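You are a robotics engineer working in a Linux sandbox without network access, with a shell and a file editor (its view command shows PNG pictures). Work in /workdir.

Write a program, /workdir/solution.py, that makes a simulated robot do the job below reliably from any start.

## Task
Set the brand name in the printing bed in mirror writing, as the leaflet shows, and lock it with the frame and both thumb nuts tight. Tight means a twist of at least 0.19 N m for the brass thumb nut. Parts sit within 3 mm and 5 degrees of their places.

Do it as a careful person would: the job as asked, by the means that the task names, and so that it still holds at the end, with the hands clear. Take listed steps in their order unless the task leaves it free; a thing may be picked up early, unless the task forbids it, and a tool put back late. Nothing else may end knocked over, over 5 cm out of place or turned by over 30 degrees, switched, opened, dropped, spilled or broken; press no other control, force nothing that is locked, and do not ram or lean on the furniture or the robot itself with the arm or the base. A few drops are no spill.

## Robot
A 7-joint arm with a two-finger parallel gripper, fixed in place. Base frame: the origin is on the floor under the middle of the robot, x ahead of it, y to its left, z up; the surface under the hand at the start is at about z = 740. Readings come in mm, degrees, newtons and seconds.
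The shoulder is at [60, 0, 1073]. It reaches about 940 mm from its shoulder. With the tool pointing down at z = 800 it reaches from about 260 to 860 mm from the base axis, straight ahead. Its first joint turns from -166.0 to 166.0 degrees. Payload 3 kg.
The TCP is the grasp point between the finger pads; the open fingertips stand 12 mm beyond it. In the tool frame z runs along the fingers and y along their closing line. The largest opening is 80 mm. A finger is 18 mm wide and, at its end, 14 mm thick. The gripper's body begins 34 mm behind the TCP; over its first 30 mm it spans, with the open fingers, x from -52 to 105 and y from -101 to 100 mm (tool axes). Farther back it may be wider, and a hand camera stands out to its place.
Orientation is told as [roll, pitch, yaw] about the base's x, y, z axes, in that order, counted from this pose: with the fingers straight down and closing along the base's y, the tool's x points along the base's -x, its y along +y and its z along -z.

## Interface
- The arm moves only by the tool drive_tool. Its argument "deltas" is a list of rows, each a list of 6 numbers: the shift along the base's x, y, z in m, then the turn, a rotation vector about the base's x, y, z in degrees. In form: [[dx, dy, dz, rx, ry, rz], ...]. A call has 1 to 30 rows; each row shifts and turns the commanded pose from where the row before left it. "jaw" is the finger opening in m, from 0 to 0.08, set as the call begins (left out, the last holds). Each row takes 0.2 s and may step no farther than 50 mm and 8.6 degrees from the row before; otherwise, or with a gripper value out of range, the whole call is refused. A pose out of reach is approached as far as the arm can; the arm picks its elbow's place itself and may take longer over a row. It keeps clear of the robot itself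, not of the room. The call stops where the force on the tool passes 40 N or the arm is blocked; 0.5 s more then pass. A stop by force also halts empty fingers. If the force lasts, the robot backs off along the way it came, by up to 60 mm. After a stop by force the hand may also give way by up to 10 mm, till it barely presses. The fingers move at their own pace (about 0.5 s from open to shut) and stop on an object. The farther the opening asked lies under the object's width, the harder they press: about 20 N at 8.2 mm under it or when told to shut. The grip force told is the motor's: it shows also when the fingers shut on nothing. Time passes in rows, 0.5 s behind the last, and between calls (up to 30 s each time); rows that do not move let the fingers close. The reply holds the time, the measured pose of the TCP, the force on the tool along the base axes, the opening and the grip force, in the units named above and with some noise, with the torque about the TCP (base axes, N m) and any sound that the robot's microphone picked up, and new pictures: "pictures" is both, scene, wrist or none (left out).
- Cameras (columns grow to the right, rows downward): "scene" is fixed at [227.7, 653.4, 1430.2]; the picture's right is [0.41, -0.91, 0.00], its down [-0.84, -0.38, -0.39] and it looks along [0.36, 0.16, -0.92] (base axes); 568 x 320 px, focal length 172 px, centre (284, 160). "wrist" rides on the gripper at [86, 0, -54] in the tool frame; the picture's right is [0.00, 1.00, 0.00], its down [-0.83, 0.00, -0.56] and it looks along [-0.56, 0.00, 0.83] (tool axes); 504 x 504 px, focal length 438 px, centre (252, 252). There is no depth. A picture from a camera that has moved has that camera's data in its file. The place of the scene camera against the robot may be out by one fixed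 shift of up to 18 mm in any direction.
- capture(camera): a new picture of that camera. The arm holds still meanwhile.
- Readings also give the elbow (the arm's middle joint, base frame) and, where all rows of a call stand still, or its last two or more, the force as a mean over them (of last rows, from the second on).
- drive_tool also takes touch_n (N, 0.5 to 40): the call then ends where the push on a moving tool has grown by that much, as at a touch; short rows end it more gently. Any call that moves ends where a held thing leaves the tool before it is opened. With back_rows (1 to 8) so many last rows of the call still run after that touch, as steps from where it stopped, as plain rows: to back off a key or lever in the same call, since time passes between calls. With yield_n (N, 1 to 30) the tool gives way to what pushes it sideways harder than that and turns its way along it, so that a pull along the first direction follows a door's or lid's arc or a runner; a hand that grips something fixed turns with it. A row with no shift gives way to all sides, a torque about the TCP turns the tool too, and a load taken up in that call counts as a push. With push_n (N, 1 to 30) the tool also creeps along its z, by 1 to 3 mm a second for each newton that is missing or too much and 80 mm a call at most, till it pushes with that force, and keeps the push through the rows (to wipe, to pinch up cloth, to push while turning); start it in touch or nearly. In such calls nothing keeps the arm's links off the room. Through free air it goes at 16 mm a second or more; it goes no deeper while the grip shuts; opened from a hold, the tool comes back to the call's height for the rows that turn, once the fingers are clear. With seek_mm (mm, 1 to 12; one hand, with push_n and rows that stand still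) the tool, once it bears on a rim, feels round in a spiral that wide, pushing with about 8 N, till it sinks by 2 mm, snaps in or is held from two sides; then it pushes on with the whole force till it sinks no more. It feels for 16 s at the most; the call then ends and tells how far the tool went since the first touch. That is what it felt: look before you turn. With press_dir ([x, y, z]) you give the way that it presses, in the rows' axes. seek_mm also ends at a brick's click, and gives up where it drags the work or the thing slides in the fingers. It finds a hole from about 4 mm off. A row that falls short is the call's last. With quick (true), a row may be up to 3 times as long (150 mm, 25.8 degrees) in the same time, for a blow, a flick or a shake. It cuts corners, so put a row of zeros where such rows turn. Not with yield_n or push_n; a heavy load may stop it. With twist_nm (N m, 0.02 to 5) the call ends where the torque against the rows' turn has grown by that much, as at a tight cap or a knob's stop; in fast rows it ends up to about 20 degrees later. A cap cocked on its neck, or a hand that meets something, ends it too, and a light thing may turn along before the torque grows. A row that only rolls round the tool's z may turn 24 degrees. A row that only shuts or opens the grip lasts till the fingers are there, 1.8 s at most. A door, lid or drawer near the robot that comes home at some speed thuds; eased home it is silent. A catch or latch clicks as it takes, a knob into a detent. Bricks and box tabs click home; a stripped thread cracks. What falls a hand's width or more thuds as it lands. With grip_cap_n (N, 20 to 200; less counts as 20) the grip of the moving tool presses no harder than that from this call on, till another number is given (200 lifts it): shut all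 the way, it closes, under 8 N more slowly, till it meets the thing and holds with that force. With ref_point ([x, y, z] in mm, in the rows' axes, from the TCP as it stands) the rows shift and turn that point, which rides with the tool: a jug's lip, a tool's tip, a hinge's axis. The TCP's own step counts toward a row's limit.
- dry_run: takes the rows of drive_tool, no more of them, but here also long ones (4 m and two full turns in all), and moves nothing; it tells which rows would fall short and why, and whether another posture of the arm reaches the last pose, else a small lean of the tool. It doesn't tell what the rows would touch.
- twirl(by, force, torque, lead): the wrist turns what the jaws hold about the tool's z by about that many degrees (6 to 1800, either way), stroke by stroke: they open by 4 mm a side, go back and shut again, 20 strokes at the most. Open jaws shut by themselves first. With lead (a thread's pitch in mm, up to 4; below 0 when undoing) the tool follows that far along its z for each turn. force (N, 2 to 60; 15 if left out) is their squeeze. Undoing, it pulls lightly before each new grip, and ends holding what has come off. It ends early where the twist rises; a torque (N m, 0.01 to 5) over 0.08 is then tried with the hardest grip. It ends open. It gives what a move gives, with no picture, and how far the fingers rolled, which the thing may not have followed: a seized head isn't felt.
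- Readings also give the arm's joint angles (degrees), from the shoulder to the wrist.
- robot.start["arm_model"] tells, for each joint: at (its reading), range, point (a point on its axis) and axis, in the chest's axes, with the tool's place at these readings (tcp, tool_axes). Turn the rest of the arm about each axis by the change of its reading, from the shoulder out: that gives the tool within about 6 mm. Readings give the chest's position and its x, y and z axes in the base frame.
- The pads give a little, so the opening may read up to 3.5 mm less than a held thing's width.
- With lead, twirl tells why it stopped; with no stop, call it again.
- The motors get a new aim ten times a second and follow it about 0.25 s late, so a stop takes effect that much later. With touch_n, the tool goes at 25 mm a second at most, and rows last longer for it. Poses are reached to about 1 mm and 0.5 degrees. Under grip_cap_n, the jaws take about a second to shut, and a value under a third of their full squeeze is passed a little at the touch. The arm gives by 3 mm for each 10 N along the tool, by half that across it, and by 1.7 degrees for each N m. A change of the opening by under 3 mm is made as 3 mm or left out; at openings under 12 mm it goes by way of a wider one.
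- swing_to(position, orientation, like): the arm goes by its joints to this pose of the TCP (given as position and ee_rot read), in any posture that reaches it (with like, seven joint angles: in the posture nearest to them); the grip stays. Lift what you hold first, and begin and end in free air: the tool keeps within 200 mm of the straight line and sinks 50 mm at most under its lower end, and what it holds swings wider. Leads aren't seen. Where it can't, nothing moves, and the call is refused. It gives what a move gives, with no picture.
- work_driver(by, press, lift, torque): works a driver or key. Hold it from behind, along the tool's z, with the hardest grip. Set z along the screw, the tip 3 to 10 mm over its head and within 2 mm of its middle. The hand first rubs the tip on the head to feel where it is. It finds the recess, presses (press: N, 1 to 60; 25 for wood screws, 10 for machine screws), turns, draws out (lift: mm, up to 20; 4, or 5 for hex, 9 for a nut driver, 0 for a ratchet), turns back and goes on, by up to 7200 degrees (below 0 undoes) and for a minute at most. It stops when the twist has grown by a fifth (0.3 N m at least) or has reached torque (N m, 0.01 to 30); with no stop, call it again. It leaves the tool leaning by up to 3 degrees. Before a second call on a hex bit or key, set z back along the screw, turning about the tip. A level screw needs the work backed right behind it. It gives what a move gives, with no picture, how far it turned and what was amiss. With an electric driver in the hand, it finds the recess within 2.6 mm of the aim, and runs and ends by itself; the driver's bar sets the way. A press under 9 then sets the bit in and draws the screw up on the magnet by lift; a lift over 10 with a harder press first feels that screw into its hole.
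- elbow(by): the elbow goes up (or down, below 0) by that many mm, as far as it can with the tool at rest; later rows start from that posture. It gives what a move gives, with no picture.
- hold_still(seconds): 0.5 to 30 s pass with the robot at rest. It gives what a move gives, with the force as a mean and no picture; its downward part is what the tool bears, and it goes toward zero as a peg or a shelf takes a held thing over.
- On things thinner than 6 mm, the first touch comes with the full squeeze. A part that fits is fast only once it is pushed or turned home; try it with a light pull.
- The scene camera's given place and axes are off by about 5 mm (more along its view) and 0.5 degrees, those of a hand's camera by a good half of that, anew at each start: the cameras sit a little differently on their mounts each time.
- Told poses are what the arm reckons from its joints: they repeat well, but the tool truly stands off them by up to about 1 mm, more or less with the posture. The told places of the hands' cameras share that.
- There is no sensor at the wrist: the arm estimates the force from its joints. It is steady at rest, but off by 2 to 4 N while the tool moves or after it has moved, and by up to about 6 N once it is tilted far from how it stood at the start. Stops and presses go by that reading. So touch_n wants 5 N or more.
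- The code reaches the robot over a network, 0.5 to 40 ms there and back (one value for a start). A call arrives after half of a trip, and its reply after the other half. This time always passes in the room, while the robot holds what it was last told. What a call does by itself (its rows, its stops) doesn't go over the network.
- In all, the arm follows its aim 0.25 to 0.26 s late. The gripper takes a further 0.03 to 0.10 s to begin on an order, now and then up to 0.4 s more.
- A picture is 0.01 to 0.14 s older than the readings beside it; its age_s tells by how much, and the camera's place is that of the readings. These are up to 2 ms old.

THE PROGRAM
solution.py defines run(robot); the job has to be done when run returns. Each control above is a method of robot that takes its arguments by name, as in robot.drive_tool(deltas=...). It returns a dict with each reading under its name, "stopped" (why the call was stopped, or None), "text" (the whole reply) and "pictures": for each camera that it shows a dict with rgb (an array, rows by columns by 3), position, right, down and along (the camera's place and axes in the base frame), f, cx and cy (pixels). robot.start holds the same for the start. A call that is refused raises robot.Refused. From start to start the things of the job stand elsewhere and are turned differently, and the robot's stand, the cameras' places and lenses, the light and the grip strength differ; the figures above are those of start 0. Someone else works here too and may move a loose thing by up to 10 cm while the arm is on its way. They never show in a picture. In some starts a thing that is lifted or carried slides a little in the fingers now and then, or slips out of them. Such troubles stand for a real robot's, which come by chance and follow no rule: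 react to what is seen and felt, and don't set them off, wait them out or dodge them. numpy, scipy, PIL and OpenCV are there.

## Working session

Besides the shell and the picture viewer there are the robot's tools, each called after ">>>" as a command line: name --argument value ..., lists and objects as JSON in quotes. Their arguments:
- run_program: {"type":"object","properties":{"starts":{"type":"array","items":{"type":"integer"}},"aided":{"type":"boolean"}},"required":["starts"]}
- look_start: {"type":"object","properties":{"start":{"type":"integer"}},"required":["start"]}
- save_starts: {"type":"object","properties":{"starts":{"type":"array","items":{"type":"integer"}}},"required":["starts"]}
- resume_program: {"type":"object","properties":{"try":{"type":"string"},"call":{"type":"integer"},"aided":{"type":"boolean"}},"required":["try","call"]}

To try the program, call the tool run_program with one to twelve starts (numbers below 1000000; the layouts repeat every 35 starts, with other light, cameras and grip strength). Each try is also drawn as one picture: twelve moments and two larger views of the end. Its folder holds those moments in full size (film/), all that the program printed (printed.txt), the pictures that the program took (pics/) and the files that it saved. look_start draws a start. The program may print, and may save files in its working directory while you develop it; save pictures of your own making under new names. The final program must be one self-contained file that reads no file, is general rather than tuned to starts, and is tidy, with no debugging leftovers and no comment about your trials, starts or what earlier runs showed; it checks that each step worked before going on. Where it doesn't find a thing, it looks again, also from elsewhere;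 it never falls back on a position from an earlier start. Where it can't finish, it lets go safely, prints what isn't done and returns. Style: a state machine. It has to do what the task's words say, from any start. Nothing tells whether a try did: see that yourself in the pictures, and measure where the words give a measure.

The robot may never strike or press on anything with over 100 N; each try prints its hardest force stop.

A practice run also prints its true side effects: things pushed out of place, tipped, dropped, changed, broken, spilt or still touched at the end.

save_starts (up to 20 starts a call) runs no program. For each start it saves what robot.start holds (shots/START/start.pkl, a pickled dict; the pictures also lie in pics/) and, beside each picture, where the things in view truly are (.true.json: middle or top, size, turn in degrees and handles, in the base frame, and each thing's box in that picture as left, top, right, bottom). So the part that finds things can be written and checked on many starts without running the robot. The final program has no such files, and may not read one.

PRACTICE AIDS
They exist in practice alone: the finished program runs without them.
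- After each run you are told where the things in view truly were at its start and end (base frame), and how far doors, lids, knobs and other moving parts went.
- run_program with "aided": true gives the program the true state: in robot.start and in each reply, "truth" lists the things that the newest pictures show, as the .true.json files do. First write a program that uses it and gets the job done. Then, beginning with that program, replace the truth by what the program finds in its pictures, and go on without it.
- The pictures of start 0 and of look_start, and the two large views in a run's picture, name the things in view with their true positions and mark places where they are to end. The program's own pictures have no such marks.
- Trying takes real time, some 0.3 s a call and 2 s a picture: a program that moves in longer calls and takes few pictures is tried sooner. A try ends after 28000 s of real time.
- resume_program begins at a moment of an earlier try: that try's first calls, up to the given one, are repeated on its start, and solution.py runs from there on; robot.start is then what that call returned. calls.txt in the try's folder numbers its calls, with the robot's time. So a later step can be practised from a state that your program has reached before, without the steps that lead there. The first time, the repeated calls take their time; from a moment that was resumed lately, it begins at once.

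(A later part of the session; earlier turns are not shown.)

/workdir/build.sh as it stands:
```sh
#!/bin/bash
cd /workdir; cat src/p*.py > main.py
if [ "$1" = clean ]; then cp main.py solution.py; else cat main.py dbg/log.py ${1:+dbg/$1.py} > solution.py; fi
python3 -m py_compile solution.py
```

```bash
cd /workdir && cat src/p5_scene.py
```

```text
# ---------------------------------------------------------------------------------------------
# What stands on the table, and room for the hand
# ---------------------------------------------------------------------------------------------

HAND_BOXES = [box(46, 101, 34, 100, x=6), box(34, 24, 34, 100, x=-74),
              box(52, 52, 100, 160), box(75, 75, 160, 290)]
WRIST_RADIUS = 65.0
UPRIGHT = 8.0                   # a part that leans less counts as upright


def filled(boxes, spacing=(5.0, 5.0, 10.0)):
    """A grid of points through each of the boxes."""
    grids = [np.meshgrid(*(np.linspace(a, b, int(np.ceil((b - a) / step)) + 1)
                           for a, b, step in zip(low, high, spacing))) for low, high in boxes]
    return np.vstack([np.stack(grid, -1).reshape(-1, 3) for grid in grids])


def gap(boxes, place, points, enough=30.0):
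    """The least distance from the points to the boxes at this pose, up to what is enough."""
    local = apply(inv(place), points)
    local = local[((local > np.min(boxes, (0, 1)) - enough)
                   & (local < np.max(boxes, (0, 1)) + enough)).all(1)]
    return min(norm(np.maximum(np.maximum(low - local, local - high), 0), axis=1).min(initial=enough)
               for low, high in boxes)


def lowest(boxes, place):
    return apply(place, corners(boxes))[:, 2].min()


class Scene:
    """The poses of the known things, and the space that other things may take up."""

    LEVELS = np.arange(4.0, 125.0, 10.0)

    def __init__(self, table):
        self.table = table
        self.bed = self.leaflet = None
        self.loose = {}             # parts, in the base frame
        self.seated = {}            # parts, in the bed's frame
        self.area = np.empty((0, 2))    # points that are known to be on the table
        self.cells = self.votes = None
        self.clutter = np.empty((0, 3))

    def things(self, without=None):
        things = [(BED, self.bed), (LEAFLET, self.leaflet)]
        things += [(SHAPES[name], place) for name, place in self.loose.items() if name != without]
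        things += [(SHAPES[name], self.bed @ place) for name, place in self.seated.items()]
        return [(shape, place) for shape, place in things if place is not None]

    def among_seated(self, shape, place=np.eye(4), without=None):
        """The shape, at this pose in the bed's frame, with the seated parts hiding some of it."""
        return shape.behind([np.sort(apply(inv(place) @ seat, part), axis=0)
                             for name, seat in self.seated.items() if name != without
                             for part in SHAPES[name].boxes])

    def stands(self, place):
        """Whether a part at this pose stands upright on the table."""
        return tilt_of(place) < UPRIGHT and abs(place[2, 3] - self.table) < 2.5

    def stood_up(self, place):
        return pose(*place[:2, 3], self.table, yaw_of(place))

    def settled(self, place):
        """The pose as it was seen, but squarely on the table if it stands there."""
        return self.stood_up(place) if self.stands(place) else place

    def on_bed(self, name):
        """Whether some of this loose part lies in or over the bed."""
        x, y, _ = apply(inv(self.bed) @ self.loose[name], filled(SHAPES[name].boxes)).T
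        return ((abs(x) < BED_LENGTH / 2) & (abs(y) < POCKET_WIDTH / 2)).any()

    def take(self, name):
        """Notes that the part is lifted; the table is bare where it stood."""
        place = self.loose.pop(name)
        if self.stands(place):
            half = SHAPES[name].outline.max(0)[:2] + 18.0
            under = (abs(apply(inv(place), self.cells[0])[..., :2]) < half).all(-1)
            self.votes[0][under & (self.votes[0] <= 0)] = -100

    def seat(self, name):
        self.loose.pop(name, None)
        self.seated[name] = seats_of(name)[0]

    def unseat(self, name):
        self.loose[name] = self.bed @ self.seated.pop(name)

    def known_points(self, without=None):
        return np.vstack([np.empty((0, 3))] + [apply(place, filled(shape.boxes))
                                               for shape, place in self.things(without)])

    def carve(self, views):
        """Narrows down the space of the unknown things by further views."""
        if self.cells is None:
            steps = np.arange(-700.0, 701.0, 5.0)
            grid = np.meshgrid(steps, self.LEVELS, steps, indexing="xy")
            self.cells = self.bed[:3, 3] + np.stack([grid[0], grid[2], grid[1]], -1)
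            self.votes = np.zeros(self.cells.shape[:-1])
        feet = np.vstack([apply(place, corners(shape.boxes)) for shape, place in self.things()])
        self.area = np.vstack([self.area, feet[feet[:, 2] < self.table + 10, :2]])
        for view in views:
            votes = clutter_votes(view, self.things())
            self.votes += [sample(votes, view.project(level), cv2.INTER_NEAREST)
                           for level in self.cells]
        taken = self.votes > 1.2
        for under, over in zip(taken, taken[1:]):
            over &= cv2.dilate(under.astype(np.uint8), np.ones((3, 3))) > 0
        self.clutter = self.cells[taken]

    def seen_bare(self, points):
        """Whether the bare table has been seen at all of these points."""
        rows, columns = np.int32(np.round((points - self.cells[0, 0, 0])[:, :2] / 5.0)).T
        return (self.votes[0][rows, columns] < -50).all()


# ---------------------------------------------------------------------------------------------
# Planning grasps and ways
# ---------------------------------------------------------------------------------------------

# The hand's pose in the part's frame, the width gripped, the opening to come with, how much deeper
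# the fingers should get if they can, and whether the part can be set into the bed with this grasp.
Grasp = namedtuple("Grasp", "hand width opening sink sets")

JAW_PLAY = 12.0                 # how much wider than a part the fingers open
HOVER = 70.0
MOST_TILT = 55.0
PAD = filled([box(FINGER_HALF_WIDTH - 1, 0, 1 - FINGER_TIP, 7)], (2.0, 1.0, 2.0))

# For each part: the height in the bed's frame where it may first catch, the height where the
# hand can let go of it, and how far it is swayed in x, y and yaw to get it down.
ENTRIES = {**dict.fromkeys(BRAND, (BED_TOP, POCKET_FLOOR + 4, (0.3, 1.2, 1.0))),
           "frame": (POCKET_FLOOR + GLYPH_TOP, FRAME_SEAT + 4, (1.0, 1.2, 0.6)),
           **dict.fromkeys(NUTS, (STUD_TOP + 1, NUT_START, (1.5, 1.5, 0.0)))}


def carry_height(shape=None):
    """How high over the table a part is carried; the frame's ends dip if it tips a little."""
    return 74.0 if shape is SHAPES["frame"] else 55.0


def setting_grasps(name):
    """The grasps from straight above that can set a part into the bed, each with its cost."""
    def grasp(hand, width, sink=0):
        return Grasp(hand, width, width + JAW_PLAY, sink, True)

    if name in BRAND:
        aside = max(0.0, FINGER_HALF_WIDTH + 2.5 - WIDTH[name] / 2)
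        for flip, yaw in itertools.product((0, 180) if name in SYMMETRIC else (0,), (180, 0)):
            yield grasp(pose(yaw=flip) @ pose(-aside, 0, 27, yaw), BODY_LENGTH), 0 if yaw else 4
    elif name in NUTS:
        for yaw in range(0, 360, 20):
            yield grasp(pose(0, 0, FINGER_TIP + 2, yaw), 2 * NUT_RADIUS), 0
    else:
        for yaw, x in itertools.product((0, 180), (-16, -28, 0, 14)):
            yield grasp(pose(yaw=yaw) @ pose(x, 0, FINGER_TIP + 1), FRAME_WIDTH, 4), abs(x + 16) / 5


def pinches(faces, heights):
    """Hand poses all round the closing line, with the width met and the share of pad on it.

    Each pair of faces is told by its half breadth, bottom, top and width; the widest comes first.
    """
    for pitch, height, back in itertools.product(np.arange(0, 360, 7.5), heights, (3, 7, 12, 17)):
        hand = pose(z=height, pitch=pitch) @ pose(z=back)
        x, _, z = apply(hand, PAD).T
        for half, bottom, top, width in faces:
            inside = np.min([half - abs(x), z - bottom, top - z], 0)
            if inside.max() > -2.5:
                if (inside > 0).mean() >= 0.2:
                    yield hand, width, (inside > 0).mean()
                break


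def moving_grasps(name):
    """The grasps from any side that serve to move or to turn a part, each with its cost."""
    if name == "frame":
        plate = (FRAME_LENGTH - WINDOW_LENGTH) / 2
        for yaw, side, pitch in itertools.product((90, 270), (-1, 1), range(-40, 41, 10)):
            tips = pose(side * (FRAME_LENGTH - plate) / 2, 0, 1, yaw, pitch)
            hand = tips @ pose(z=FINGER_TIP + FINGER_HALF_WIDTH * abs(np.tan(np.radians(pitch))))
            yield Grasp(hand, plate, plate + JAW_PLAY, 7, False), 20 + abs(pitch) / 4
        return
    if name in NUTS:
        sides = [(range(0, 360, 15), [(6, NUT_COLLAR, NUT_HEIGHT, 2 * NUT_RADIUS)], (6, 9))]
    else:
        half = WIDTH[name] / 2
        sides = [((0, 180), [(half, 0, FOOT_TOP, FOOT_LENGTH), (half, 0, BODY_TOP, BODY_LENGTH)],
                  (6, 21, 25)), ((90, 270), [(BODY_LENGTH / 2, 0, BODY_TOP, 2 * half)], (10, 20))]
    for yaws, faces, heights in sides:
        for hand, width, share in pinches(faces, heights):
            # A block far away is taken askew if need be; it turns straight as the fingers shut.
            askews = (0, -12, 12, -24, 24) if name in BRAND and 20 < tilt_of(hand) < 50 else (0,)
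            for yaw, askew in itertools.product(yaws, askews):
                opening = width + JAW_PLAY + 0.75 * abs(askew)
                yield (Grasp(pose(yaw=yaw + askew) @ hand, width, opening, 0, False),
                       20 + 20 * max(0.0, 0.6 - share) + abs(askew) / 2)


def squared(hand):
    """The hand's pose in a part's frame once the shut fingers have turned the part straight."""
    return pose(yaw=45 - (np.degrees(np.arctan2(hand[1, 1], hand[0, 1])) + 45) % 90) @ hand


def over_table(hand, opening, table):
    """Whether the fingers and the hand's body are clear of the table."""
    return (tilt_of(hand) <= MOST_TILT and lowest(finger_boxes(opening), hand) > table - 1.0
            and lowest(HAND_BOXES, hand) > table + 3.0)


def landing(name, held, opening):
    """The held part's pose on a table at height 0, as near to upright as the hand allows."""
    axis = np.cross(inv(held)[:3, 2], [0, 0, 1]) + [1e-6, 0, 0]
    for lean in np.arange(max(0.0, tilt_of(held) - MOST_TILT), 180.0, 2.0):
        place = nudge([0, 0, 0, *(lean * axis / norm(axis))])
        place[2, 3] = -apply(place, SHAPES[name].outline)[:, 2].min()
        if over_table(place @ inv(held), opening, 0.0):
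            return place
    return np.eye(4)


def seats_of(name):
    """The poses in the bed's frame that a part may end in."""
    if name in BRAND:
        index = BRAND.index(name)
        spare = POCKET_LENGTH - sum(WIDTH.values())
        x = (POCKET_LENGTH / 2 - sum(WIDTH[letter] for letter in BRAND[:index]) - WIDTH[name] / 2
             - spare * (0.2 + 0.075 * index))
        return [pose(x, 0, POCKET_FLOOR, yaw) for yaw in ((0, 180) if name in SYMMETRIC else (0,))]
    if name in NUTS:
        x = STUD_X if name == NUTS[0] else -STUD_X
        return [pose(x, 0, NUT_SEAT, yaw) for yaw in range(0, 360, 20)]
    return [pose(0, 0, FRAME_SEAT, yaw) for yaw in (0, 180)]


class Planner:
    def __init__(self, arm, scene):
        self.arm, self.scene = arm, scene
        self.tried = []             # poses to take or to put down a part; none is tried thrice

    def room(self, hand, points):
        """The room that the hand's body and the wrist have at this pose."""
        wrist = self.arm.wrist(hand)
        return min(gap(HAND_BOXES, hand, points), wrist[2] - self.scene.table - WRIST_RADIUS,
                   norm(points - wrist, axis=1).min(initial=1000) - WRIST_RADIUS)

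    def feasible(self, hand, spare_reach=3.0):
        """Whether the arm gets there; leaning sideways, the last joint needs more to spare."""
        sideways = abs(hand[:3, 2] @ pose(yaw=self.arm.bearing(hand[:3, 3]))[:3, 1])
        return (self.arm.reaches(hand, spare_reach, 12 + 100 * max(0.0, sideways - 0.3))
                and sum(apart(hand, other) < 12 and norm(step_between(hand, other)) < 12
                        for other in self.tried) < 2)

    def seat_for(self, name, held):
        """The seat that the part can be set into, held like this, or None; best mid-range."""
        if name in NUTS and (norm(held[:2, 3]) > 2.0 or tilt_of(held) > 3.0):
            return None
        # The fingers mustn't stand out over the letter before.
        most_aside = WIDTH[name] / 2 - FINGER_HALF_WIDTH + 1 if name in BRAND[1:] else np.inf
        seats = [seat for seat in seats_of(name)
                 if (seat @ inv(held))[0, 3] - seat[0, 3] < most_aside
                 and self.arm.reaches(self.scene.bed @ seat @ inv(held), spare_roll=20)]
        return max(seats, default=None,
                   key=lambda seat: self.arm.spare_roll(self.scene.bed @ seat @ inv(held)))

    def best_grasp(self, name, place, grasps):
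        """The best of these grasps for the part at this pose, and its cost; or None."""
        scene, options = self.scene, []
        for grasp, cost in grasps:
            hand = place @ grasp.hand
            if (over_table(hand, grasp.opening, scene.table) and abs(hand[2, 1]) < 0.5
                    and self.feasible(hand)
                    and (not grasp.sets or self.seat_for(name, inv(grasp.hand)) is not None)):
                cost += tilt_of(hand) / 4 + max(0.0, 15 - self.arm.spare_reach(hand))
                cost += norm(turn_between(self.arm.aim, hand)) / 100
                cost += 2 * max(0.0, scene.table + 2 - lowest(finger_boxes(grasp.opening), hand))
                options.append((cost, len(options), grasp))
        best, least, known = None, 250.0, scene.known_points(without=name)
        for cost, _, grasp in sorted(options):
            if cost < least and not grasp.sets:
                cost += max(0.0, tilt_of(landing(name, inv(grasp.hand), grasp.opening)) - 6)
            hands = [place @ grasp.hand @ pose(z=back) for back in (0, HOVER / 2)]
            for points, weight in ((known, 1.0), (scene.clutter, 0.4)):
                if cost < least:
                    body = min(self.room(hand, points) for hand in hands)
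                    fingers = min(gap(finger_boxes(grasp.opening), hand, points) for hand in hands)
                    cost += weight * (300 * max(0.0, 1 - body / 10) ** 2
                                      + 60 * max(0.0, 1 - fingers / 4) ** 2)
            if cost < least:
                best, least = grasp, cost
        return best, least

    def free_place(self, name, held, opening):
        """A pose on the bare table for the held part, where it can be taken afresh; or None."""
        scene, shape = self.scene, SHAPES[name]
        points = np.vstack([scene.known_points(without=name), scene.clutter])
        area = cv2.convexHull(scene.area.astype(np.float32))
        lean, now = landing(name, held, opening), self.arm.aim @ held
        spots = [scene.bed @ pose(x, y, 0, yaw) for x in range(-400, 401, 20)
                 for y in range(-240, 241, 20) for yaw in range(0, 360, 20)]
        spots.sort(key=lambda spot: apart(spot, now) + 0.5 * norm(turn_between(now, spot @ lean)))
        low, high = apply(lean, shape.outline).min(0), apply(lean, shape.outline).max(0)
        for margin in (25.0, 12.0, 4.0):
            ground = filled([[(*low[:2] - margin, 0), (*high[:2] + margin, 0)]])
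            middle = np.clip(corners([np.array([low, high])]), -50, 50)
            for spot in spots:
                hand = spot @ lean @ inv(held)
                if (scene.seen_bare(apply(spot, ground))
                        and all(cv2.pointPolygonTest(area, point, False) >= 0
                                for point in apply(spot, middle)[:, :2])
                        and self.feasible(hand, 10) and self.arm.reaches(raised(spot, 25), 30, -90)
                        and gap(shape.boxes, spot @ lean, points) > margin
                        and all(self.room(hand @ pose(z=back), points) > 10 for back in (0, HOVER))
                        and gap(finger_boxes(opening), hand, points) > 8
                        and self.best_grasp(name, spot, setting_grasps(name))[1] < 10):
                    return spot @ lean
        return None

    def way(self, goal, opening, load):
        """Poses up, across at the least clear height, and down; load is (shape, pose in hand)."""
        arm, scene = self.arm, self.scene
        points = np.vstack([scene.known_points(), scene.clutter])
        fingers = finger_boxes(opening)

        def clear(hand):
            bulks = [(fingers, hand, carry_height())]
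            bulks += [(shape.boxes, hand @ held, carry_height(shape)) for shape, held in load]
            return (arm.spare_reach(hand) > 2 and lowest(HAND_BOXES, hand) > scene.table + 40
                    and self.room(hand, points) > 12
                    and all(lowest(boxes, place) > scene.table + height - 5
                            and gap(boxes, place, points) > 5 for boxes, place, height in bulks))

        def drawn_in(hand, by):
            return nudge([*(-by * pose(yaw=arm.bearing(hand[:3, 3]))[:3, 0]), 0, 0, 0]) @ hand

        for lift, inward in sorted(itertools.product(range(0, 300, 15), (0, 60, 130)),
                                   key=lambda each: each[0] + each[1] / 2):
            height = min(arm.aim[2, 3], goal[2, 3]) + lift
            first, last = (raised(end, max(0.0, height - end[2, 3])) for end in (arm.aim, goal))
            stops = [first, drawn_in(first, inward), drawn_in(last, inward), last]
            across = [hand for leg in zip(stops, stops[1:]) for hand in arm.line(*leg, 20, 7.5)]
            if all(clear(hand) for hand in across):
                stops = [arm.aim, *stops, goal]
                return [hand for leg in zip(stops, stops[1:])
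                        for hand in arm.line(*leg, 25.0 if load else 40.0)]
        return None
```

```bash
cd /workdir && sed -n 1,270p src/p6_job.py
```

```text
# ---------------------------------------------------------------------------------------------
# The job
# ---------------------------------------------------------------------------------------------

TABLE_HEIGHT = 740.0            # roughly; it is felt once the bed is found
FULL_OPENING = 80.0
TIGHT = 0.19                    # N m
NUT_GRIP = 30.0                 # N; with it the fingers slide at well over that twist
NUT_STROKES = 18
STEPS = (*BRAND, "frame", *NUTS)
TRIES_PER_STEP = 16


class State(enum.Enum):
    FIND_BED = enum.auto()
    FIND_LEAFLET = enum.auto()
    CALIBRATE = enum.auto()
    SURVEY = enum.auto()
    CHOOSE = enum.auto()
    LOCATE = enum.auto()
    SEARCH = enum.auto()
    PICK = enum.auto()
    SHIFT = enum.auto()
    SET = enum.auto()
    TIGHTEN = enum.auto()
    INSPECT = enum.auto()
    RECOVER = enum.auto()
    GIVE_UP = enum.auto()
    WITHDRAW = enum.auto()
    DONE = enum.auto()


class Setback(Exception):
    """A step didn't go as planned; it may be tried again."""


class Job:
    """The state machine. Each state is the method of its name, which gives the next state."""

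    def __init__(self, robot):
        self.robot = robot
        self.arm = Arm(robot)
        self.camera = Camera(robot.start)
        self.scene = Scene(TABLE_HEIGHT)
        self.planner = Planner(self.arm, self.scene)
        self.calibrated = False
        self.part = None            # the name of the part being worked on
        self.grasp = None
        self.held = None            # its pose in the hand frame, while it is held
        self.tries = Counter()
        self.searched = []          # points where it was sought in vain
        self.tight = set()
        self.trouble = None

    def run(self, state=State.FIND_BED):
        while state is not State.DONE:
            try:
                state = getattr(self, state.name.lower())()
            except (Setback, self.robot.Refused) as setback:
                self.trouble = str(setback)
                state = State.DONE if state in (State.GIVE_UP, State.WITHDRAW) else State.RECOVER

    def open_steps(self):
        return [name for name in STEPS
                if name not in self.scene.seated or name in NUTS and name not in self.tight]

    # Moving and looking

    def view(self):
        held = None if self.held is None else apply(self.held, corners(SHAPES[self.part].boxes))
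        return View(self.arm.reading, self.camera, held)

    def travel(self, goal, **options):
        load = [] if self.held is None else [(SHAPES[self.part], self.held)]
        way = self.planner.way(goal, self.arm.opening, load)
        if way is None:
            raise Setback("there is no clear way for the hand")
        if not self.arm.follow(way, **options):
            raise Setback("the arm was stopped on its way")

    def look_at(self, target, distance, yaws, pitches=(20, 10, 0, -10, -20, -30)):
        """A view of the target from the first of these attitudes that has room, or None."""
        points = np.vstack([self.scene.known_points(), self.scene.clutter])
        for pitch, yaw in itertools.product(pitches, yaws):
            hand = pose(yaw=yaw, pitch=pitch)
            hand[:3, 3] = target - apply(hand @ self.camera.mount, [0, -0.05 * distance, distance])
            if (self.arm.reaches(hand, 10, 20) and self.planner.room(hand, points) > 25
                    and gap(finger_boxes(FULL_OPENING), hand, points) > 25
                    and norm(hand[:2, 3] - self.arm.shoulder[:2]) > 240):
                self.travel(hand, picture=True, jaw=FULL_OPENING / 1000)
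                return self.view()
        return None

    def views_round(self, place, distance):
        """Views of this place from up to four sides, each taken when it is asked for."""
        target = place[:3, 3] + [0, 0, 15]
        for turn in (0, 155, 80, -70):
            view = self.look_at(target, distance, [self.arm.bearing(target) + turn],
                                (10, 20, 0, -10, -20))
            if view:
                yield view

    def observe(self, views):
        """Notes the frame and the standing parts that the views show; gives their names."""
        scene, fits = self.scene, {}
        blocks = [found for view in views for found in find_blocks(view, scene.table)]
        for letter, found in sorted(blocks, key=lambda each: each[1].matched):
            if letter not in scene.seated and found.matched > 0.65:
                fits[letter] = found.pose
        nuts = [found for view in views for found in find_nuts(view, scene.table)]
        for found in sorted(nuts, key=lambda each: -each.matched):
            free = [nut for nut in NUTS if nut not in scene.seated and nut not in fits]
            taken = [fits.get(nut) for nut in NUTS if nut in fits]
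            taken += [scene.bed @ scene.seated[nut] for nut in NUTS if nut in scene.seated]
            if free and all(apart(found.pose, other) > 20 for other in taken):
                fits[min(free, key=lambda nut: apart(scene.loose[nut], found.pose)
                         if nut in scene.loose else 20)] = found.pose
        if "frame" not in scene.seated and (self.part == "frame" or "frame" not in scene.loose):
            found = None
            if "frame" in scene.loose:
                found = fit(views, SHAPES["frame"], scene.loose["frame"], (3, 3, 3, 3, 1, 1))
            for height in (15, 45):
                if found is None or found.matched < 0.6:
                    found = find_frame(views, scene.table + height)
            if found is not None and found.matched > 0.6 and found.shown > 0.4:
                fits["frame"] = scene.settled(found.pose)
        scene.loose.update(fits)
        return set(fits)

    def observe_anyhow(self, views, near, reach, searched=()):
        """Notes the part where it doesn't stand on the table; gives whether it was found."""
        name, scene = self.part, self.scene
        scene.loose.pop(name, None)
        if name != "frame":
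            finder = Silhouettes(views, SHAPES[name], scene.things(), scene.table)
            place = finder.find(near, reach, searched)
            if place is not None:
                scene.loose[name] = scene.settled(place)
        return name in scene.loose

    def refit_bed(self, view):
        """The bed's pose as it is seen from close by, where the arm's own errors cancel."""
        scene = self.scene
        found = fit([view], scene.among_seated(BED), scene.bed, (1.5, 1.5, 0.1, 0, 0, 0.2))
        if found.matched < 0.4 and found.shown > 0.1:
            raise Setback("the bed isn't where it was")
        return found.pose

    def refit_held(self, view):
        """Sees how the part lies in the fingers, where it may have slid or swung."""
        shape, spread = SHAPES[self.part], (3, 0.5, 3, 1, 5, 1)
        found = fit_held(view, shape, self.held, spread)
        if found.matched < 0.5:
            guesses = [pose(x, 0, z, 0, pitch) @ self.held for x, z, pitch
                       in itertools.product((-5, 0, 5), (0, -5, -10), (-20, -10, 0, 10, 20))]
            found = max((fit_held(view, shape, guess, spread) for guess in guesses),
                        key=lambda each: each.matched)
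        if found.matched < 0.4:
            raise Setback(f"the part '{self.part}' isn't seen in the hand")
        self.held = found.pose

    def seen_seated(self, views, name):
        """The part's pose in the bed's frame if the views show it in its seat, else None."""
        scene, seat = self.scene, seats_of(name)[0]
        if name in NUTS:
            fits = [fit(views, NUT, scene.bed @ pose(*seat[:2, 3], z), (0.3, 0.3, 2, 0, 0, 0))
                    for z in (NUT_SEAT, NUT_START)]
            found, within = max(fits, key=lambda each: each.matched), (1.5, 1.5, 8.0, 1, 1, 1)
        elif name in BRAND:
            found = fit(views, FACES[name], scene.bed @ seat, (2, 2, 2, 0, 0, 2))
            within = (2.4, 2.0, 1.8, 1, 1, 4.0)
        elif any(looks_framed(view, scene.bed) for view in views):
            found = fit(views, scene.among_seated(SHAPES[name], seat, without=name),
                        scene.bed @ seat, (2, 2, 2, 2, 0.5, 0.5))
            within = (2.4, 2.0, 1.8, 4.0, 1.0, 2.0)
        else:
            return None
        place = inv(scene.bed) @ found.pose
        seated = found.matched > 0.55 and (abs(step_between(seat, place)) < within).all()
        return place if seated else None

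    # Gripping

    def plan_grasp(self):
        """Chooses the grasp for the part as it lies; gives its cost."""
        name, scene = self.part, self.scene
        grasps = list(moving_grasps(name))
        if name == "frame" or tilt_of(scene.loose[name]) < UPRIGHT:
            grasps += setting_grasps(name)
        self.grasp, cost = self.planner.best_grasp(name, scene.loose[name], grasps)
        return cost

    def holds(self):
        return self.grasp.width - 5.0 < self.arm.opening < self.grasp.opening - JAW_PLAY + 2.5

    def lift(self, **options):
        """Raises the held part to the height at which it is carried."""
        arm, shape = self.arm, SHAPES[self.part]
        bottom = lowest(shape.boxes, arm.aim @ self.held) - self.scene.table
        rise = max(carry_height(shape) + 2 - bottom, 20.0)
        return arm.move(raised(arm.aim, rise), step=15.0, **options)

    def let_go(self):
        """Opens the fingers and draws them out."""
        self.held = None
        self.arm.set_jaw(self.grasp.opening)
        self.arm.feel(self.arm.aim @ pose(z=12), 10.0)
        self.arm.move(self.arm.aim @ pose(z=HOVER - 12), step=20.0)

    # States

    def find_bed(self):
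        """Looks round from high up, to both sides of where the hand is."""
        arm, scene = self.arm, self.scene
        arm.move(raised(arm.aim, max(0.0, scene.table + 350 - arm.aim[2, 3])))
        first = arm.bearing(arm.aim[:3, 3])
        bearings = sorted(first + np.arange(-105, 106, 35),
                          key=lambda bearing: abs(bearing - first) + abs(bearing) / 10)
        for radius, bearing in itertools.product((560, 720, 420), bearings):
            target = apply(pose(*arm.shoulder[:2], scene.table, bearing), [radius, 0, 0])
            view = self.look_at(target, 470, [bearing], (10, 0, -10))
            bed = view and find_bed(view, scene.table, scene.among_seated(BED))
            if bed is not None:
                scene.bed = bed
                arm.unwind()
                return State.INSPECT if self.calibrated else State.FIND_LEAFLET
        raise Setback("the printing bed wasn't found")

    def find_leaflet(self):
        """Finds the leaflet that stands behind the bed, so as to keep clear of it."""
        scene = self.scene
        for distance, x in itertools.product((520, 430), (0, 120, -120)):
            view = self.look_at(apply(scene.bed, [x, 260, 80]), distance, [yaw_of(scene.bed) + 90],
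                                (-10, -20))
            scene.leaflet = view and find_leaflet(view, scene.bed)
            if scene.leaflet is not None:
                break
        return State.CALIBRATE

    def calibrate(self):
        """Finds the camera's mount from views of the bed, and feels the bed's height."""
        scene, arm = self.scene, self.arm
        views = [self.look_at(apply(scene.bed, [0, 0, BED_TOP]), 330, [yaw_of(scene.bed) + turn],
                              (10, 0, -10)) for turn in (20, 100, 180)]
        views = [view for view in views if view]
        found = calibrate(views, scene.bed, 4.0) if views else None
        if found is None or found.matched < 0.5:
            raise Setback("the views of the bed don't agree")
        scene.bed = found.pose
        on_top = scene.bed @ pose(POCKET_LENGTH / 2 + 16, 0, BED_TOP + FINGER_TIP, 180)
        self.travel(raised(on_top, 45), jaw=0.0)
        if arm.feel(raised(on_top, 10)) or not arm.feel(raised(on_top, -10), 5.0):
            raise Setback("the bed's top wasn't felt where it was seen")
        scene.table = scene.bed[2, 3] = arm.hand[2, 3] - FINGER_TIP - BED_TOP
        for x in (60, -100):
            self.travel(scene.bed @ pose(x, 0, 100, 180))
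            arm.set_jaw(FULL_OPENING, picture=True)
            views.append(self.view())
        found = calibrate(views, scene.bed, 0.0)
        if found.matched < 0.5:
            raise Setback("the views of the bed don't agree")
        scene.bed, self.calibrated = found.pose, True
        return State.SURVEY

    def survey(self):
        """Looks over the table round the bed, along two rows and from two sides."""
        views = []
        for y, xs, turn in ((110, range(300, -501, -160), 155), (-70, range(-500, 301, 160), 0)):
            for x in xs:
                target = apply(self.scene.bed, [x, y, 15])
```

```bash
cd /workdir && sed -n 271,520p src/p6_job.py; cat dbg/log.py
```

```text
                views.append(self.look_at(target, 400, [self.arm.bearing(target) + turn]))
        views = [view for view in views if view]
        if self.part not in self.observe(views) and self.part is not None:
            self.observe_anyhow(views, apply(self.scene.bed, [-100, 0, 0]), 560, self.searched)
        self.scene.carve(views)
        return State.CHOOSE

    def choose(self):
        """Takes up the first step that isn't done; for a letter, the frame must be off the bed."""
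        scene = self.scene
        if not self.open_steps():
            return State.WITHDRAW
        name = self.open_steps()[0]
        if name in BRAND and "frame" in scene.seated:
            scene.unseat("frame")
        if name in BRAND and "frame" in scene.loose and scene.on_bed("frame"):
            name = "frame"
        self.part = name
        self.tries[name] += 1
        if self.tries[name] > TRIES_PER_STEP:
            return State.GIVE_UP
        if name in scene.seated:
            return State.TIGHTEN
        if name not in scene.loose:
            self.tries[name] += 2
            self.trouble = f"the part '{name}' wasn't found"
            return State.SURVEY
        return State.LOCATE if scene.stands(scene.loose[name]) else State.SEARCH

    def locate(self):
        """Looks at the part, from further sides while it isn't seen or is hard to get at."""
        name, scene, seen = self.part, self.scene, False
        for view in self.views_round(scene.loose[name], 380 if name == "frame" else 280):
            seen |= name in self.observe([view])
            if seen:
                scene.carve([view])
                if self.plan_grasp() < 30:
                    break
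        return State.PICK if seen else State.SEARCH

    def search(self):
        """Looks from all sides for a part that may have fallen, and may lie anyhow."""
        name, scene = self.part, self.scene
        near = scene.loose[name][:3, 3]
        views = list(self.views_round(scene.loose[name], 380 if name == "frame" else 340))
        seen = name in self.observe(views) and fit(
            views, SHAPES[name], scene.loose[name], (1, 1, 0.1, 0, 0, 1)).matched > 0.5
        if not seen and not self.observe_anyhow(views, near, 180):
            self.searched.append(near)
            return State.CHOOSE
        self.searched.clear()
        scene.carve(views)
        if seen and scene.stands(scene.loose[name]):
            return State.INSPECT
        self.plan_grasp()
        return State.PICK

    def pick(self):
        """Comes down on the part by feel, grips and lifts it."""
        name, scene, arm, grasp = self.part, self.scene, self.arm, self.grasp
        if grasp is None:
            raise Setback(f"the part '{name}' can't be reached")
        place = scene.loose[name]
        self.planner.tried.append(place @ grasp.hand)
        self.travel(place @ grasp.hand @ pose(z=HOVER), picture=True, jaw=grasp.opening / 1000)
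        if grasp.sets or name == "frame" or scene.stands(place):
            spread = np.array([2, 2, 1, 1, 0.3, 0.5] if name == "frame" else [2, 2, 1, 1, 1, 2.0])
            if scene.stands(place):
                spread[2:5] = 0.1, 0, 0
            place, matched, _ = fit([self.view()], SHAPES[name], place, spread)
            if matched < 0.5:
                raise Setback(f"the part '{name}' isn't where it was")
        hand = place @ grasp.hand
        arm.move(hand @ pose(z=HOVER - 10))
        arm.feel(hand @ pose(z=-grasp.sink), 7.0)
        if step_between(hand, arm.hand)[2] > 2.5:
            raise Setback(f"the hand met something over the part '{name}'")
        arm.set_jaw(0.0)
        if not self.holds():
            raise Setback(f"the part '{name}' wasn't gripped")
        x, _, z, _, pitch, _ = step_between(arm.hand, hand)
        self.held = pose(x, 0, z, 0, pitch) @ inv(squared(grasp.hand))
        sets = grasp.sets and not scene.on_bed(name)
        scene.take(name)
        if not self.lift(picture=sets):
            raise Setback(f"the part '{name}' wasn't lifted")
        if not sets:
            return State.SHIFT
        self.refit_held(self.view())
        return State.SET

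    def shift(self):
        """Puts the part down, as upright as may be, where it can be taken afresh."""
        name, scene, arm = self.part, self.scene, self.arm
        place = self.planner.free_place(name, self.held, self.grasp.opening)
        if place is None:
            raise Setback(f"there is no free place for the part '{name}'")
        hand = place @ inv(self.held)
        self.planner.tried.append(hand)
        self.travel(raised(hand, carry_height(SHAPES[name])))
        arm.feel(raised(hand, -6), 7.0)
        if arm.empty or arm.hand[2, 3] > hand[2, 3] + 9:
            raise Setback(f"the part '{name}' wasn't put down")
        scene.loose[name] = scene.stood_up(place)
        self.let_go()
        return State.INSPECT

    def set(self):
        """Lowers the part into its seat by feel, swaying it where it catches."""
        name, scene, arm = self.part, self.scene, self.arm
        seat = self.planner.seat_for(name, self.held)
        if seat is None:
            return State.SHIFT
        mouth, home, sway = ENTRIES[name]
        last_in_row = name in BRAND[1:] and STEPS[STEPS.index(name) + 1] not in scene.seated
        aside = pose(x=-3.0 if last_in_row else 0.0)
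        over_seat = raised(scene.bed @ aside @ seat, carry_height(SHAPES[name]) - seat[2, 3])
        self.travel(over_seat @ inv(self.held), picture=True)
        view = self.view()
        self.refit_held(view)
        if self.planner.seat_for(name, self.held) is None:
            return State.SHIFT
        bed = scene.bed if name == "frame" else self.refit_bed(view)
        hand = bed @ seat @ inv(self.held)
        clearance = mouth + 2 - seat[2, 3]
        arm.feel(raised(bed @ aside @ seat, clearance) @ inv(self.held))
        arm.settle(raised(hand, clearance), self.held[:3, 3])
        for attempt in range(4):
            if attempt:
                arm.jiggle(sway, 6.0)
            arm.feel(raised(arm.aim, hand[2, 3] - 3 - arm.aim[2, 3]))
            short = (arm.hand @ self.held)[2, 3] - scene.table - home
            if short < 1.8 or not self.holds():
                break
        if short >= 1.8 or name in NUTS and short < -3.0 or not self.holds():
            raise Setback(f"the part '{name}' didn't go into its seat")
        scene.seat(name)
        if name in NUTS:
            self.tight.discard(name)
            return State.TIGHTEN
        self.let_go()
        return State.INSPECT

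    def tighten(self):
        """Screws the nut down until the fingers slide on it, and measures the twist it stands."""
        name, scene, arm = self.part, self.scene, self.arm
        opening = 2 * NUT_RADIUS + JAW_PLAY
        self.grasp = Grasp(pose(z=FINGER_TIP + 4), 2 * NUT_RADIUS, opening, 0, True)
        grip = scene.bed @ self.planner.seat_for(name, inv(self.grasp.hand)) @ self.grasp.hand
        if self.held is None:
            self.travel(raised(grip, HOVER), jaw=opening / 1000)
            if arm.feel(grip):
                raise Setback(f"the hand met something over the {name}")
        self.held, self.trouble = None, f"the {name} didn't get tight"
        slides = []
        for _ in range(NUT_STROKES):
            arm.set_jaw(0.0, grip_cap_n=NUT_GRIP)
            if not self.holds():
                break
            slides.append(arm.stroke(end=110))
            arm.set_jaw(opening)
            arm.roll_to(-130)
            arm.move(pose(*grip[:3, 3], yaw_of(arm.aim)))
            if sum(slides[-4:]) >= 3 and max(arm.twist(opening) for _ in range(12)) >= TIGHT:
                self.tight.add(name)
                break
        self.let_go()
        return State.INSPECT

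    def inspect(self):
        """Looks at what has been set from two sides or more; what is amiss is an open step again.

        Once a nut is on, the parts under it stay as they were seen.
        """
        scene, views = self.scene, []
        amiss = [nut for nut in NUTS if nut in scene.seated] or list(scene.seated)
        for turn in (90, 170, 20, 130):
            view = self.look_at(apply(scene.bed, [0, 0, BED_TOP]), 330, [yaw_of(scene.bed) + turn],
                                (5, 15, -10, -20))
            if view is None:
                continue
            bed = fit([view], scene.among_seated(BED), scene.bed, (2, 2, 0.1, 0, 0, 1))
            if bed.matched < 0.5:
                return State.FIND_BED
            if not views:
                scene.bed = bed.pose
                self.arm.unwind()
            view.hand = scene.bed @ inv(bed.pose) @ view.hand
            views.append(view)
            for name in amiss.copy() if len(views) > 1 else ():
                place = self.seen_seated(views, name)
                if place is not None:
                    amiss.remove(name)
                    if name in NUTS and place[2, 3] > NUT_SEAT + 1.5:
                        self.tight.discard(name)
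            if not amiss:
                break
        scene.carve(views)
        for name in amiss:
            self.trouble = f"the part '{name}' isn't in its seat"
            scene.unseat(name)
        return State.CHOOSE

    def recover(self):
        """Gets the hand clear after a setback, and sees what it still holds."""
        name, scene, arm = self.part, self.scene, self.arm
        self.tries[name] += 1
        if self.tries[name] > TRIES_PER_STEP:
            return State.GIVE_UP
        arm.follow([arm.aim] * 2)
        if self.held is not None and arm.empty:
            scene.loose[name], self.held = scene.stood_up(arm.hand @ self.held), None
            if apart(scene.loose[name], scene.bed @ seats_of(name)[0]) < 10:
                scene.seat(name)    # it may have fallen into place, which the inspection will tell
        if self.held is not None:
            self.lift(touch_n=15.0)
            again = self.grasp.sets and self.holds() and self.tries[name] % 3 == 2
            return State.SET if again else State.SHIFT
        arm.set_jaw(min(FULL_OPENING, arm.opening + JAW_PLAY))
        arm.feel(arm.aim @ pose(z=max(0.0, scene.table + 90 - arm.aim[2, 3])), 15.0)
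        if not self.calibrated:
            return State.FIND_BED
        return State.SEARCH if name in scene.loose else State.INSPECT

    def give_up(self):
        """Sets down what is held, and tells what isn't done."""
        print(f"Not done: {', '.join(self.open_steps())}. Last trouble: {self.trouble}.")
        if self.held is not None:
            drop = lowest(SHAPES[self.part].boxes, self.arm.hand @ self.held) - self.scene.table
            self.arm.feel(raised(self.arm.aim, -drop - 5))
            self.let_go()
        return State.WITHDRAW

    def withdraw(self):
        self.arm.move(raised(self.arm.aim, max(0.0, self.scene.table + 220 - self.arm.aim[2, 3])))
        return State.DONE


def run(robot):
    Job(robot).run()


import zlib as _zlib, pickle as _pickle, time as _time, traceback as _tb, builtins as _b, functools as _ft
_STATES={}
def say(*a):
    with open('say.txt','a') as f: _b.print(f'[{len(ROBOT.log)-1}]',*a,file=f)
def _p(M):
    return '('+' '.join('%.1f'%v for v in M[:3,3])+' | '+' '.join('%.1f'%v for v in Rotation.from_matrix(M[:3,:3]).as_euler('xyz',degrees=True))+')'
class _Logged:
    def __init__(s,robot):
        s._r=robot; s.start=robot.start; s.Refused=robot.Refused; s.log=[('start',{},s._strip(robot.start))]
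    def _strip(s,r):
        r=dict(r); r['pictures']={k:{**v,'rgb':None} for k,v in r.get('pictures',{}).items()}; return r
    def __getattr__(s,name):
        def call(**kw):
            r=getattr(s._r,name)(**kw); s.log.append((name,kw,s._strip(r)))
            if name not in ('drive_tool',): say('   ',name,r['position'],np.round(s.log[-2][2]['joint angles']),np.round(r['joint angles']),r['stopped'] or '')
            elif r['stopped'] or r.get('heard'): say('    stop:',('touch' if 'as much as was asked' in (r['stopped'] or '') else (r['stopped'] or '')[:110]),r['position'],r['force'],r['grip_width'],r.get('heard') or '')
            return r
        return call
def _votes(sc):
    return None if sc.cells is None else (sc.cells[0,0,0].copy(),sc.votes.shape,_zlib.compress(np.int8(np.clip(np.round(sc.votes*2),-120,120)).tobytes(),3))
def _unvotes(sc,v):
    if v is None: return
    steps=np.arange(0,1401.,5); g=np.meshgrid(steps,sc.LEVELS-4,steps); sc.cells=v[0]+np.stack([g[0],g[2],g[1]],-1)
    sc.votes=np.frombuffer(_zlib.decompress(v[2]),np.int8).reshape(v[1])/2.
def _wrap_state(n):
    f=getattr(Job,n)
    def g(self):
        global JOB; JOB=self
        _STATES[len(ROBOT.log)-1,n]=_pickle.dumps(({k:v for k,v in vars(self).items() if k not in ('robot','arm','scene','planner','camera','grasp')},self.grasp and tuple(self.grasp),{k:v for k,v in vars(self.scene).items() if k not in ('cells','votes')},self.camera.told_mount,self.camera.mount,{k:v for k,v in vars(self.arm).items() if k not in ('robot','reading')},_votes(self.scene),self.planner.tried))
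        say(n.upper(),self.part or '', 't=%.0f'%self.arm.reading['t'])
        try: r=f(self)
        except Exception as e: say('  !!',type(e).__name__,e); raise
        if n in ('locate','search') and self.part in self.scene.loose: say('    at',_p(inv(self.scene.bed)@self.scene.loose[self.part]),*(('grasp',_p(self.grasp.hand),self.grasp[1:],'cost %.0f'%_COST[0]) if r is State.PICK and self.grasp else ()),_true(self))
        if n=='shift': say('    to',_p(inv(self.scene.bed)@self.scene.loose[self.part]),_true(self))
        if n=='pick': say('    width',self.arm.opening,'force',self.arm.reading['grip_force'],self.arm.reading['force'])
        if n=='set' and self.part in self.scene.seated: pass
        if n=='calibrate': say('    table %.1f'%self.scene.table,'mount',_p(inv(self.camera.told_mount)@self.camera.mount),'leaflet',self.scene.leaflet is not None)
        if n=='survey': say('    loose',list(self.scene.loose))
        return r
    setattr(Job,n,g)
for _s in State:
    if _s.name not in ('DONE','CHOOSE'): _wrap_state(_s.name.lower())
_LAST=[]; _COST=[0]
def _true(job):
    name=job.part; key=f'letter {name.lower()} block' if name in BRAND else 'frame' if name=='frame' else 'nut'
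    for _,_,r in ROBOT.log[::-1]:
        T=[t for t in r.get('truth',[]) if key in t['name']]
        if T: return 'TRUE '+' '.join(str((np.round(apply(inv(job.scene.bed),t['centre']),1).tolist(),round(wrap(t['yaw']-yaw_of(job.scene.bed))),t.get('tilt'))) for t in T)
    return ''
_pg=Job.plan_grasp
def _plan(self):
    _COST[0]=_pg(self); return _COST[0]
Job.plan_grasp=_plan
_sf=Silhouettes.find
def _find(self,*a):
    r=_sf(self,*a); say('    silhouette',len(self.views),None if r is None else 'like %.2f tilt %.0f'%(self.likeness(r),tilt_of(r))); return r
Silhouettes.find=_find
_rh=Job.refit_held
def _refit_held(self,view):
    old=self.held; _rh(self,view); m=_fh(view,SHAPES[self.part],self.held,(.01,)*6); say('    held',_p(self.held),'change',_p(self.held@inv(old)),'m%.2f s%.2f'%m[1:])
Job.refit_held=_refit_held
_fh=fit_held
def fit_held(view,shape,guess,*a):
    r=_fh(view,shape,guess,*a); _LAST[:]=[r]; return r
_rb=Job.refit_bed
def _refit_bed(self,view):
    old=self.scene.bed; r=_rb(self,view); say('    bed change',_p(inv(old)@r),'m%.2f s%.2f'%_LF[0][1:]); return r
Job.refit_bed=_refit_bed
_ss=Job.seen_seated
def _seen(self,view,name):
    r=_ss(self,view,name); f=_LF[0]
    if r is None or name==self.part or self.part=='frame': say('    seated',len(view),name,'NO' if r is None else 'ok',_p(inv(self.scene.bed@seats_of(name)[0])@f.pose),'m%.2f'%f.matched)
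    return r
Job.seen_seated=_seen
_LF=[None]; _fit=fit
def fit(*a,**k):
    r=_LF[0]=_fit(*a,**k); return r
_tw0=Arm.twist
_TW=[]
def _twist(self,*a):
    r=_tw0(self,*a); _TW.append('%.2f'%r)
    if len(_TW)==12: say('    twist',*_TW,ROBOT.log[-2][2]['grip_force']); _TW.clear()
    return r
Arm.twist=_twist
_st0=Arm.stroke
def _stroke(self,**k):
    r=_st0(self,**k); L=[x[2] for x in ROBOT.log[-5:]]; say('    stroke',r,[x['grip_width'] for x in L],[x['moment'][2] for x in L],L[-1]['force'],L[-1]['position'],L[-1]['grip_force']); return r
Arm.stroke=_stroke
_jg=Arm.jiggle
def _jig(self,*a):
    say('    jiggle'); return _jg(self,*a)
Arm.jiggle=_jig
_run=globals().get('run')
def run(robot):
    global ROBOT
    ROBOT=r=_Logged(robot); t=_time.time()
    try: (globals().get('experiment') or _run)(r)
    except Exception: say(_tb.format_exc()); raise
    finally:
        _pickle.dump(r.log,open('log.pkl','wb')); print('real',round(_time.time()-t),'cpu',round(_time.process_time()),'calls',len(r.log))
        _pickle.dump(_STATES,open('states.pkl','wb'))
        if 'JOB' in globals(): _pickle.dump((JOB.scene.table,JOB.scene.bed,JOB.scene.leaflet,JOB.camera.mount),open('cal.pkl','wb'))
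```

```bash
cd /workdir && ./build.sh && cat t_plan.py t_post.py && ls dbg && ls runs | tail -15
```

```text
from data import *
import time,sys
def desc(g):
    r=Rotation.from_matrix(g.hand[:3,:3]).as_euler('xyz',degrees=True)
    return f"{'SET' if g.sets else 'shift'} w{g.width:.0f} o{g.opening:.0f} xyz{g.hand[0,3]:.0f},{g.hand[1,3]:.0f},{g.hand[2,3]:.0f} rpy{r[0]:.0f},{r[1]:.0f},{r[2]:.0f}"
for run in [r for r in SURVEYS if len(sys.argv)<2 or r.split('start')[1] in sys.argv[1:]]:
    d=survey(run); sc=scene_of(d); pl=Planner(d['arm'],sc); out=[]; t0=time.time()
    for n in [*BRAND,'frame',*NUTS]:
        P=sc.loose[n]; g,c=pl.best_grasp(n,P,[*moving_grasps(n),*setting_grasps(n)])
        if not g: out.append(f'{n}:NONE')
        elif c>8 or not g.sets:
                o=f'{n}:{c:.0f} {desc(g)}'
                if not g.sets:
                    d['arm'].aim=raised(P@g.hand,60); t=time.time()
                    F=pl.free_place(n,inv(squared(g.hand)),g.opening)
                    o+=' -> '+('NOWHERE' if F is None else f'{apart(F,P):.0f}mm {wrap(yaw_of(F)-yaw_of(P)):.0f}deg tilt{tilt_of(F):.0f}')+f' {time.time()-t:.1f}s'
                out.append(o)
        sc.take(n); sc.seat(n)
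    print(run[4:],f'{time.time()-t0:.0f}s',' | '.join(out),flush=True)
import pickle,sys,numpy as np,glob
from main import *
from ov import grid
def swivel(arm,x):
    h=hand_pose(x); w=arm.wrist(h)-arm.shoulder; e=np.array(x['elbow'])-arm.shoulder; u=w/norm(w); side=np.cross([0,0,1],u); side/=norm(side); up=np.cross(u,side)
    return np.degrees(np.arctan2(e@side,e@up))
if __name__=='__main__':
  ims=[]
  for r in sorted(glob.glob(f'runs/{sys.argv[1]}_*')):
    log=pickle.load(open(r+'/log.pkl','rb'))
    class R: start=log[0][2]
    arm=Arm(R); J=np.array([x[2]['joint angles'] for x in log]); sw=np.array([swivel(arm,x[2]) for x in log])
    im=np.full((260,520,3),255,np.uint8); X=np.linspace(0,515,len(J))
    for g in (-180,-90,-30,0,30,90,180): cv2.line(im,(0,int(130-g*.7)),(520,int(130-g*.7)),(210,210,210))
    for y,c in ((J[:,0],(255,0,0)),(J[:,2],(0,160,0)),(J[:,1],(0,0,255)),(sw,(0,0,0))): cv2.polylines(im,[np.int32(np.c_[X,130-y*.7])],False,c,1)
    cv2.putText(im,r[5:]+' swivel %.0f..%.0f'%(sw.min(),sw.max()),(5,15),0,.5,(0,0,0),1); ims.append(im)
  grid(ims,3)
_resume.py
collect.py
log.py
post.py
post2.py
servo.py
023_start19
023_start2
023_start25
023_start26
023_start27
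023_start3
023_start30
023_start33
023_start7
023_start8
023_start9
024_start1
025_start1
025_start23
025_start25
```

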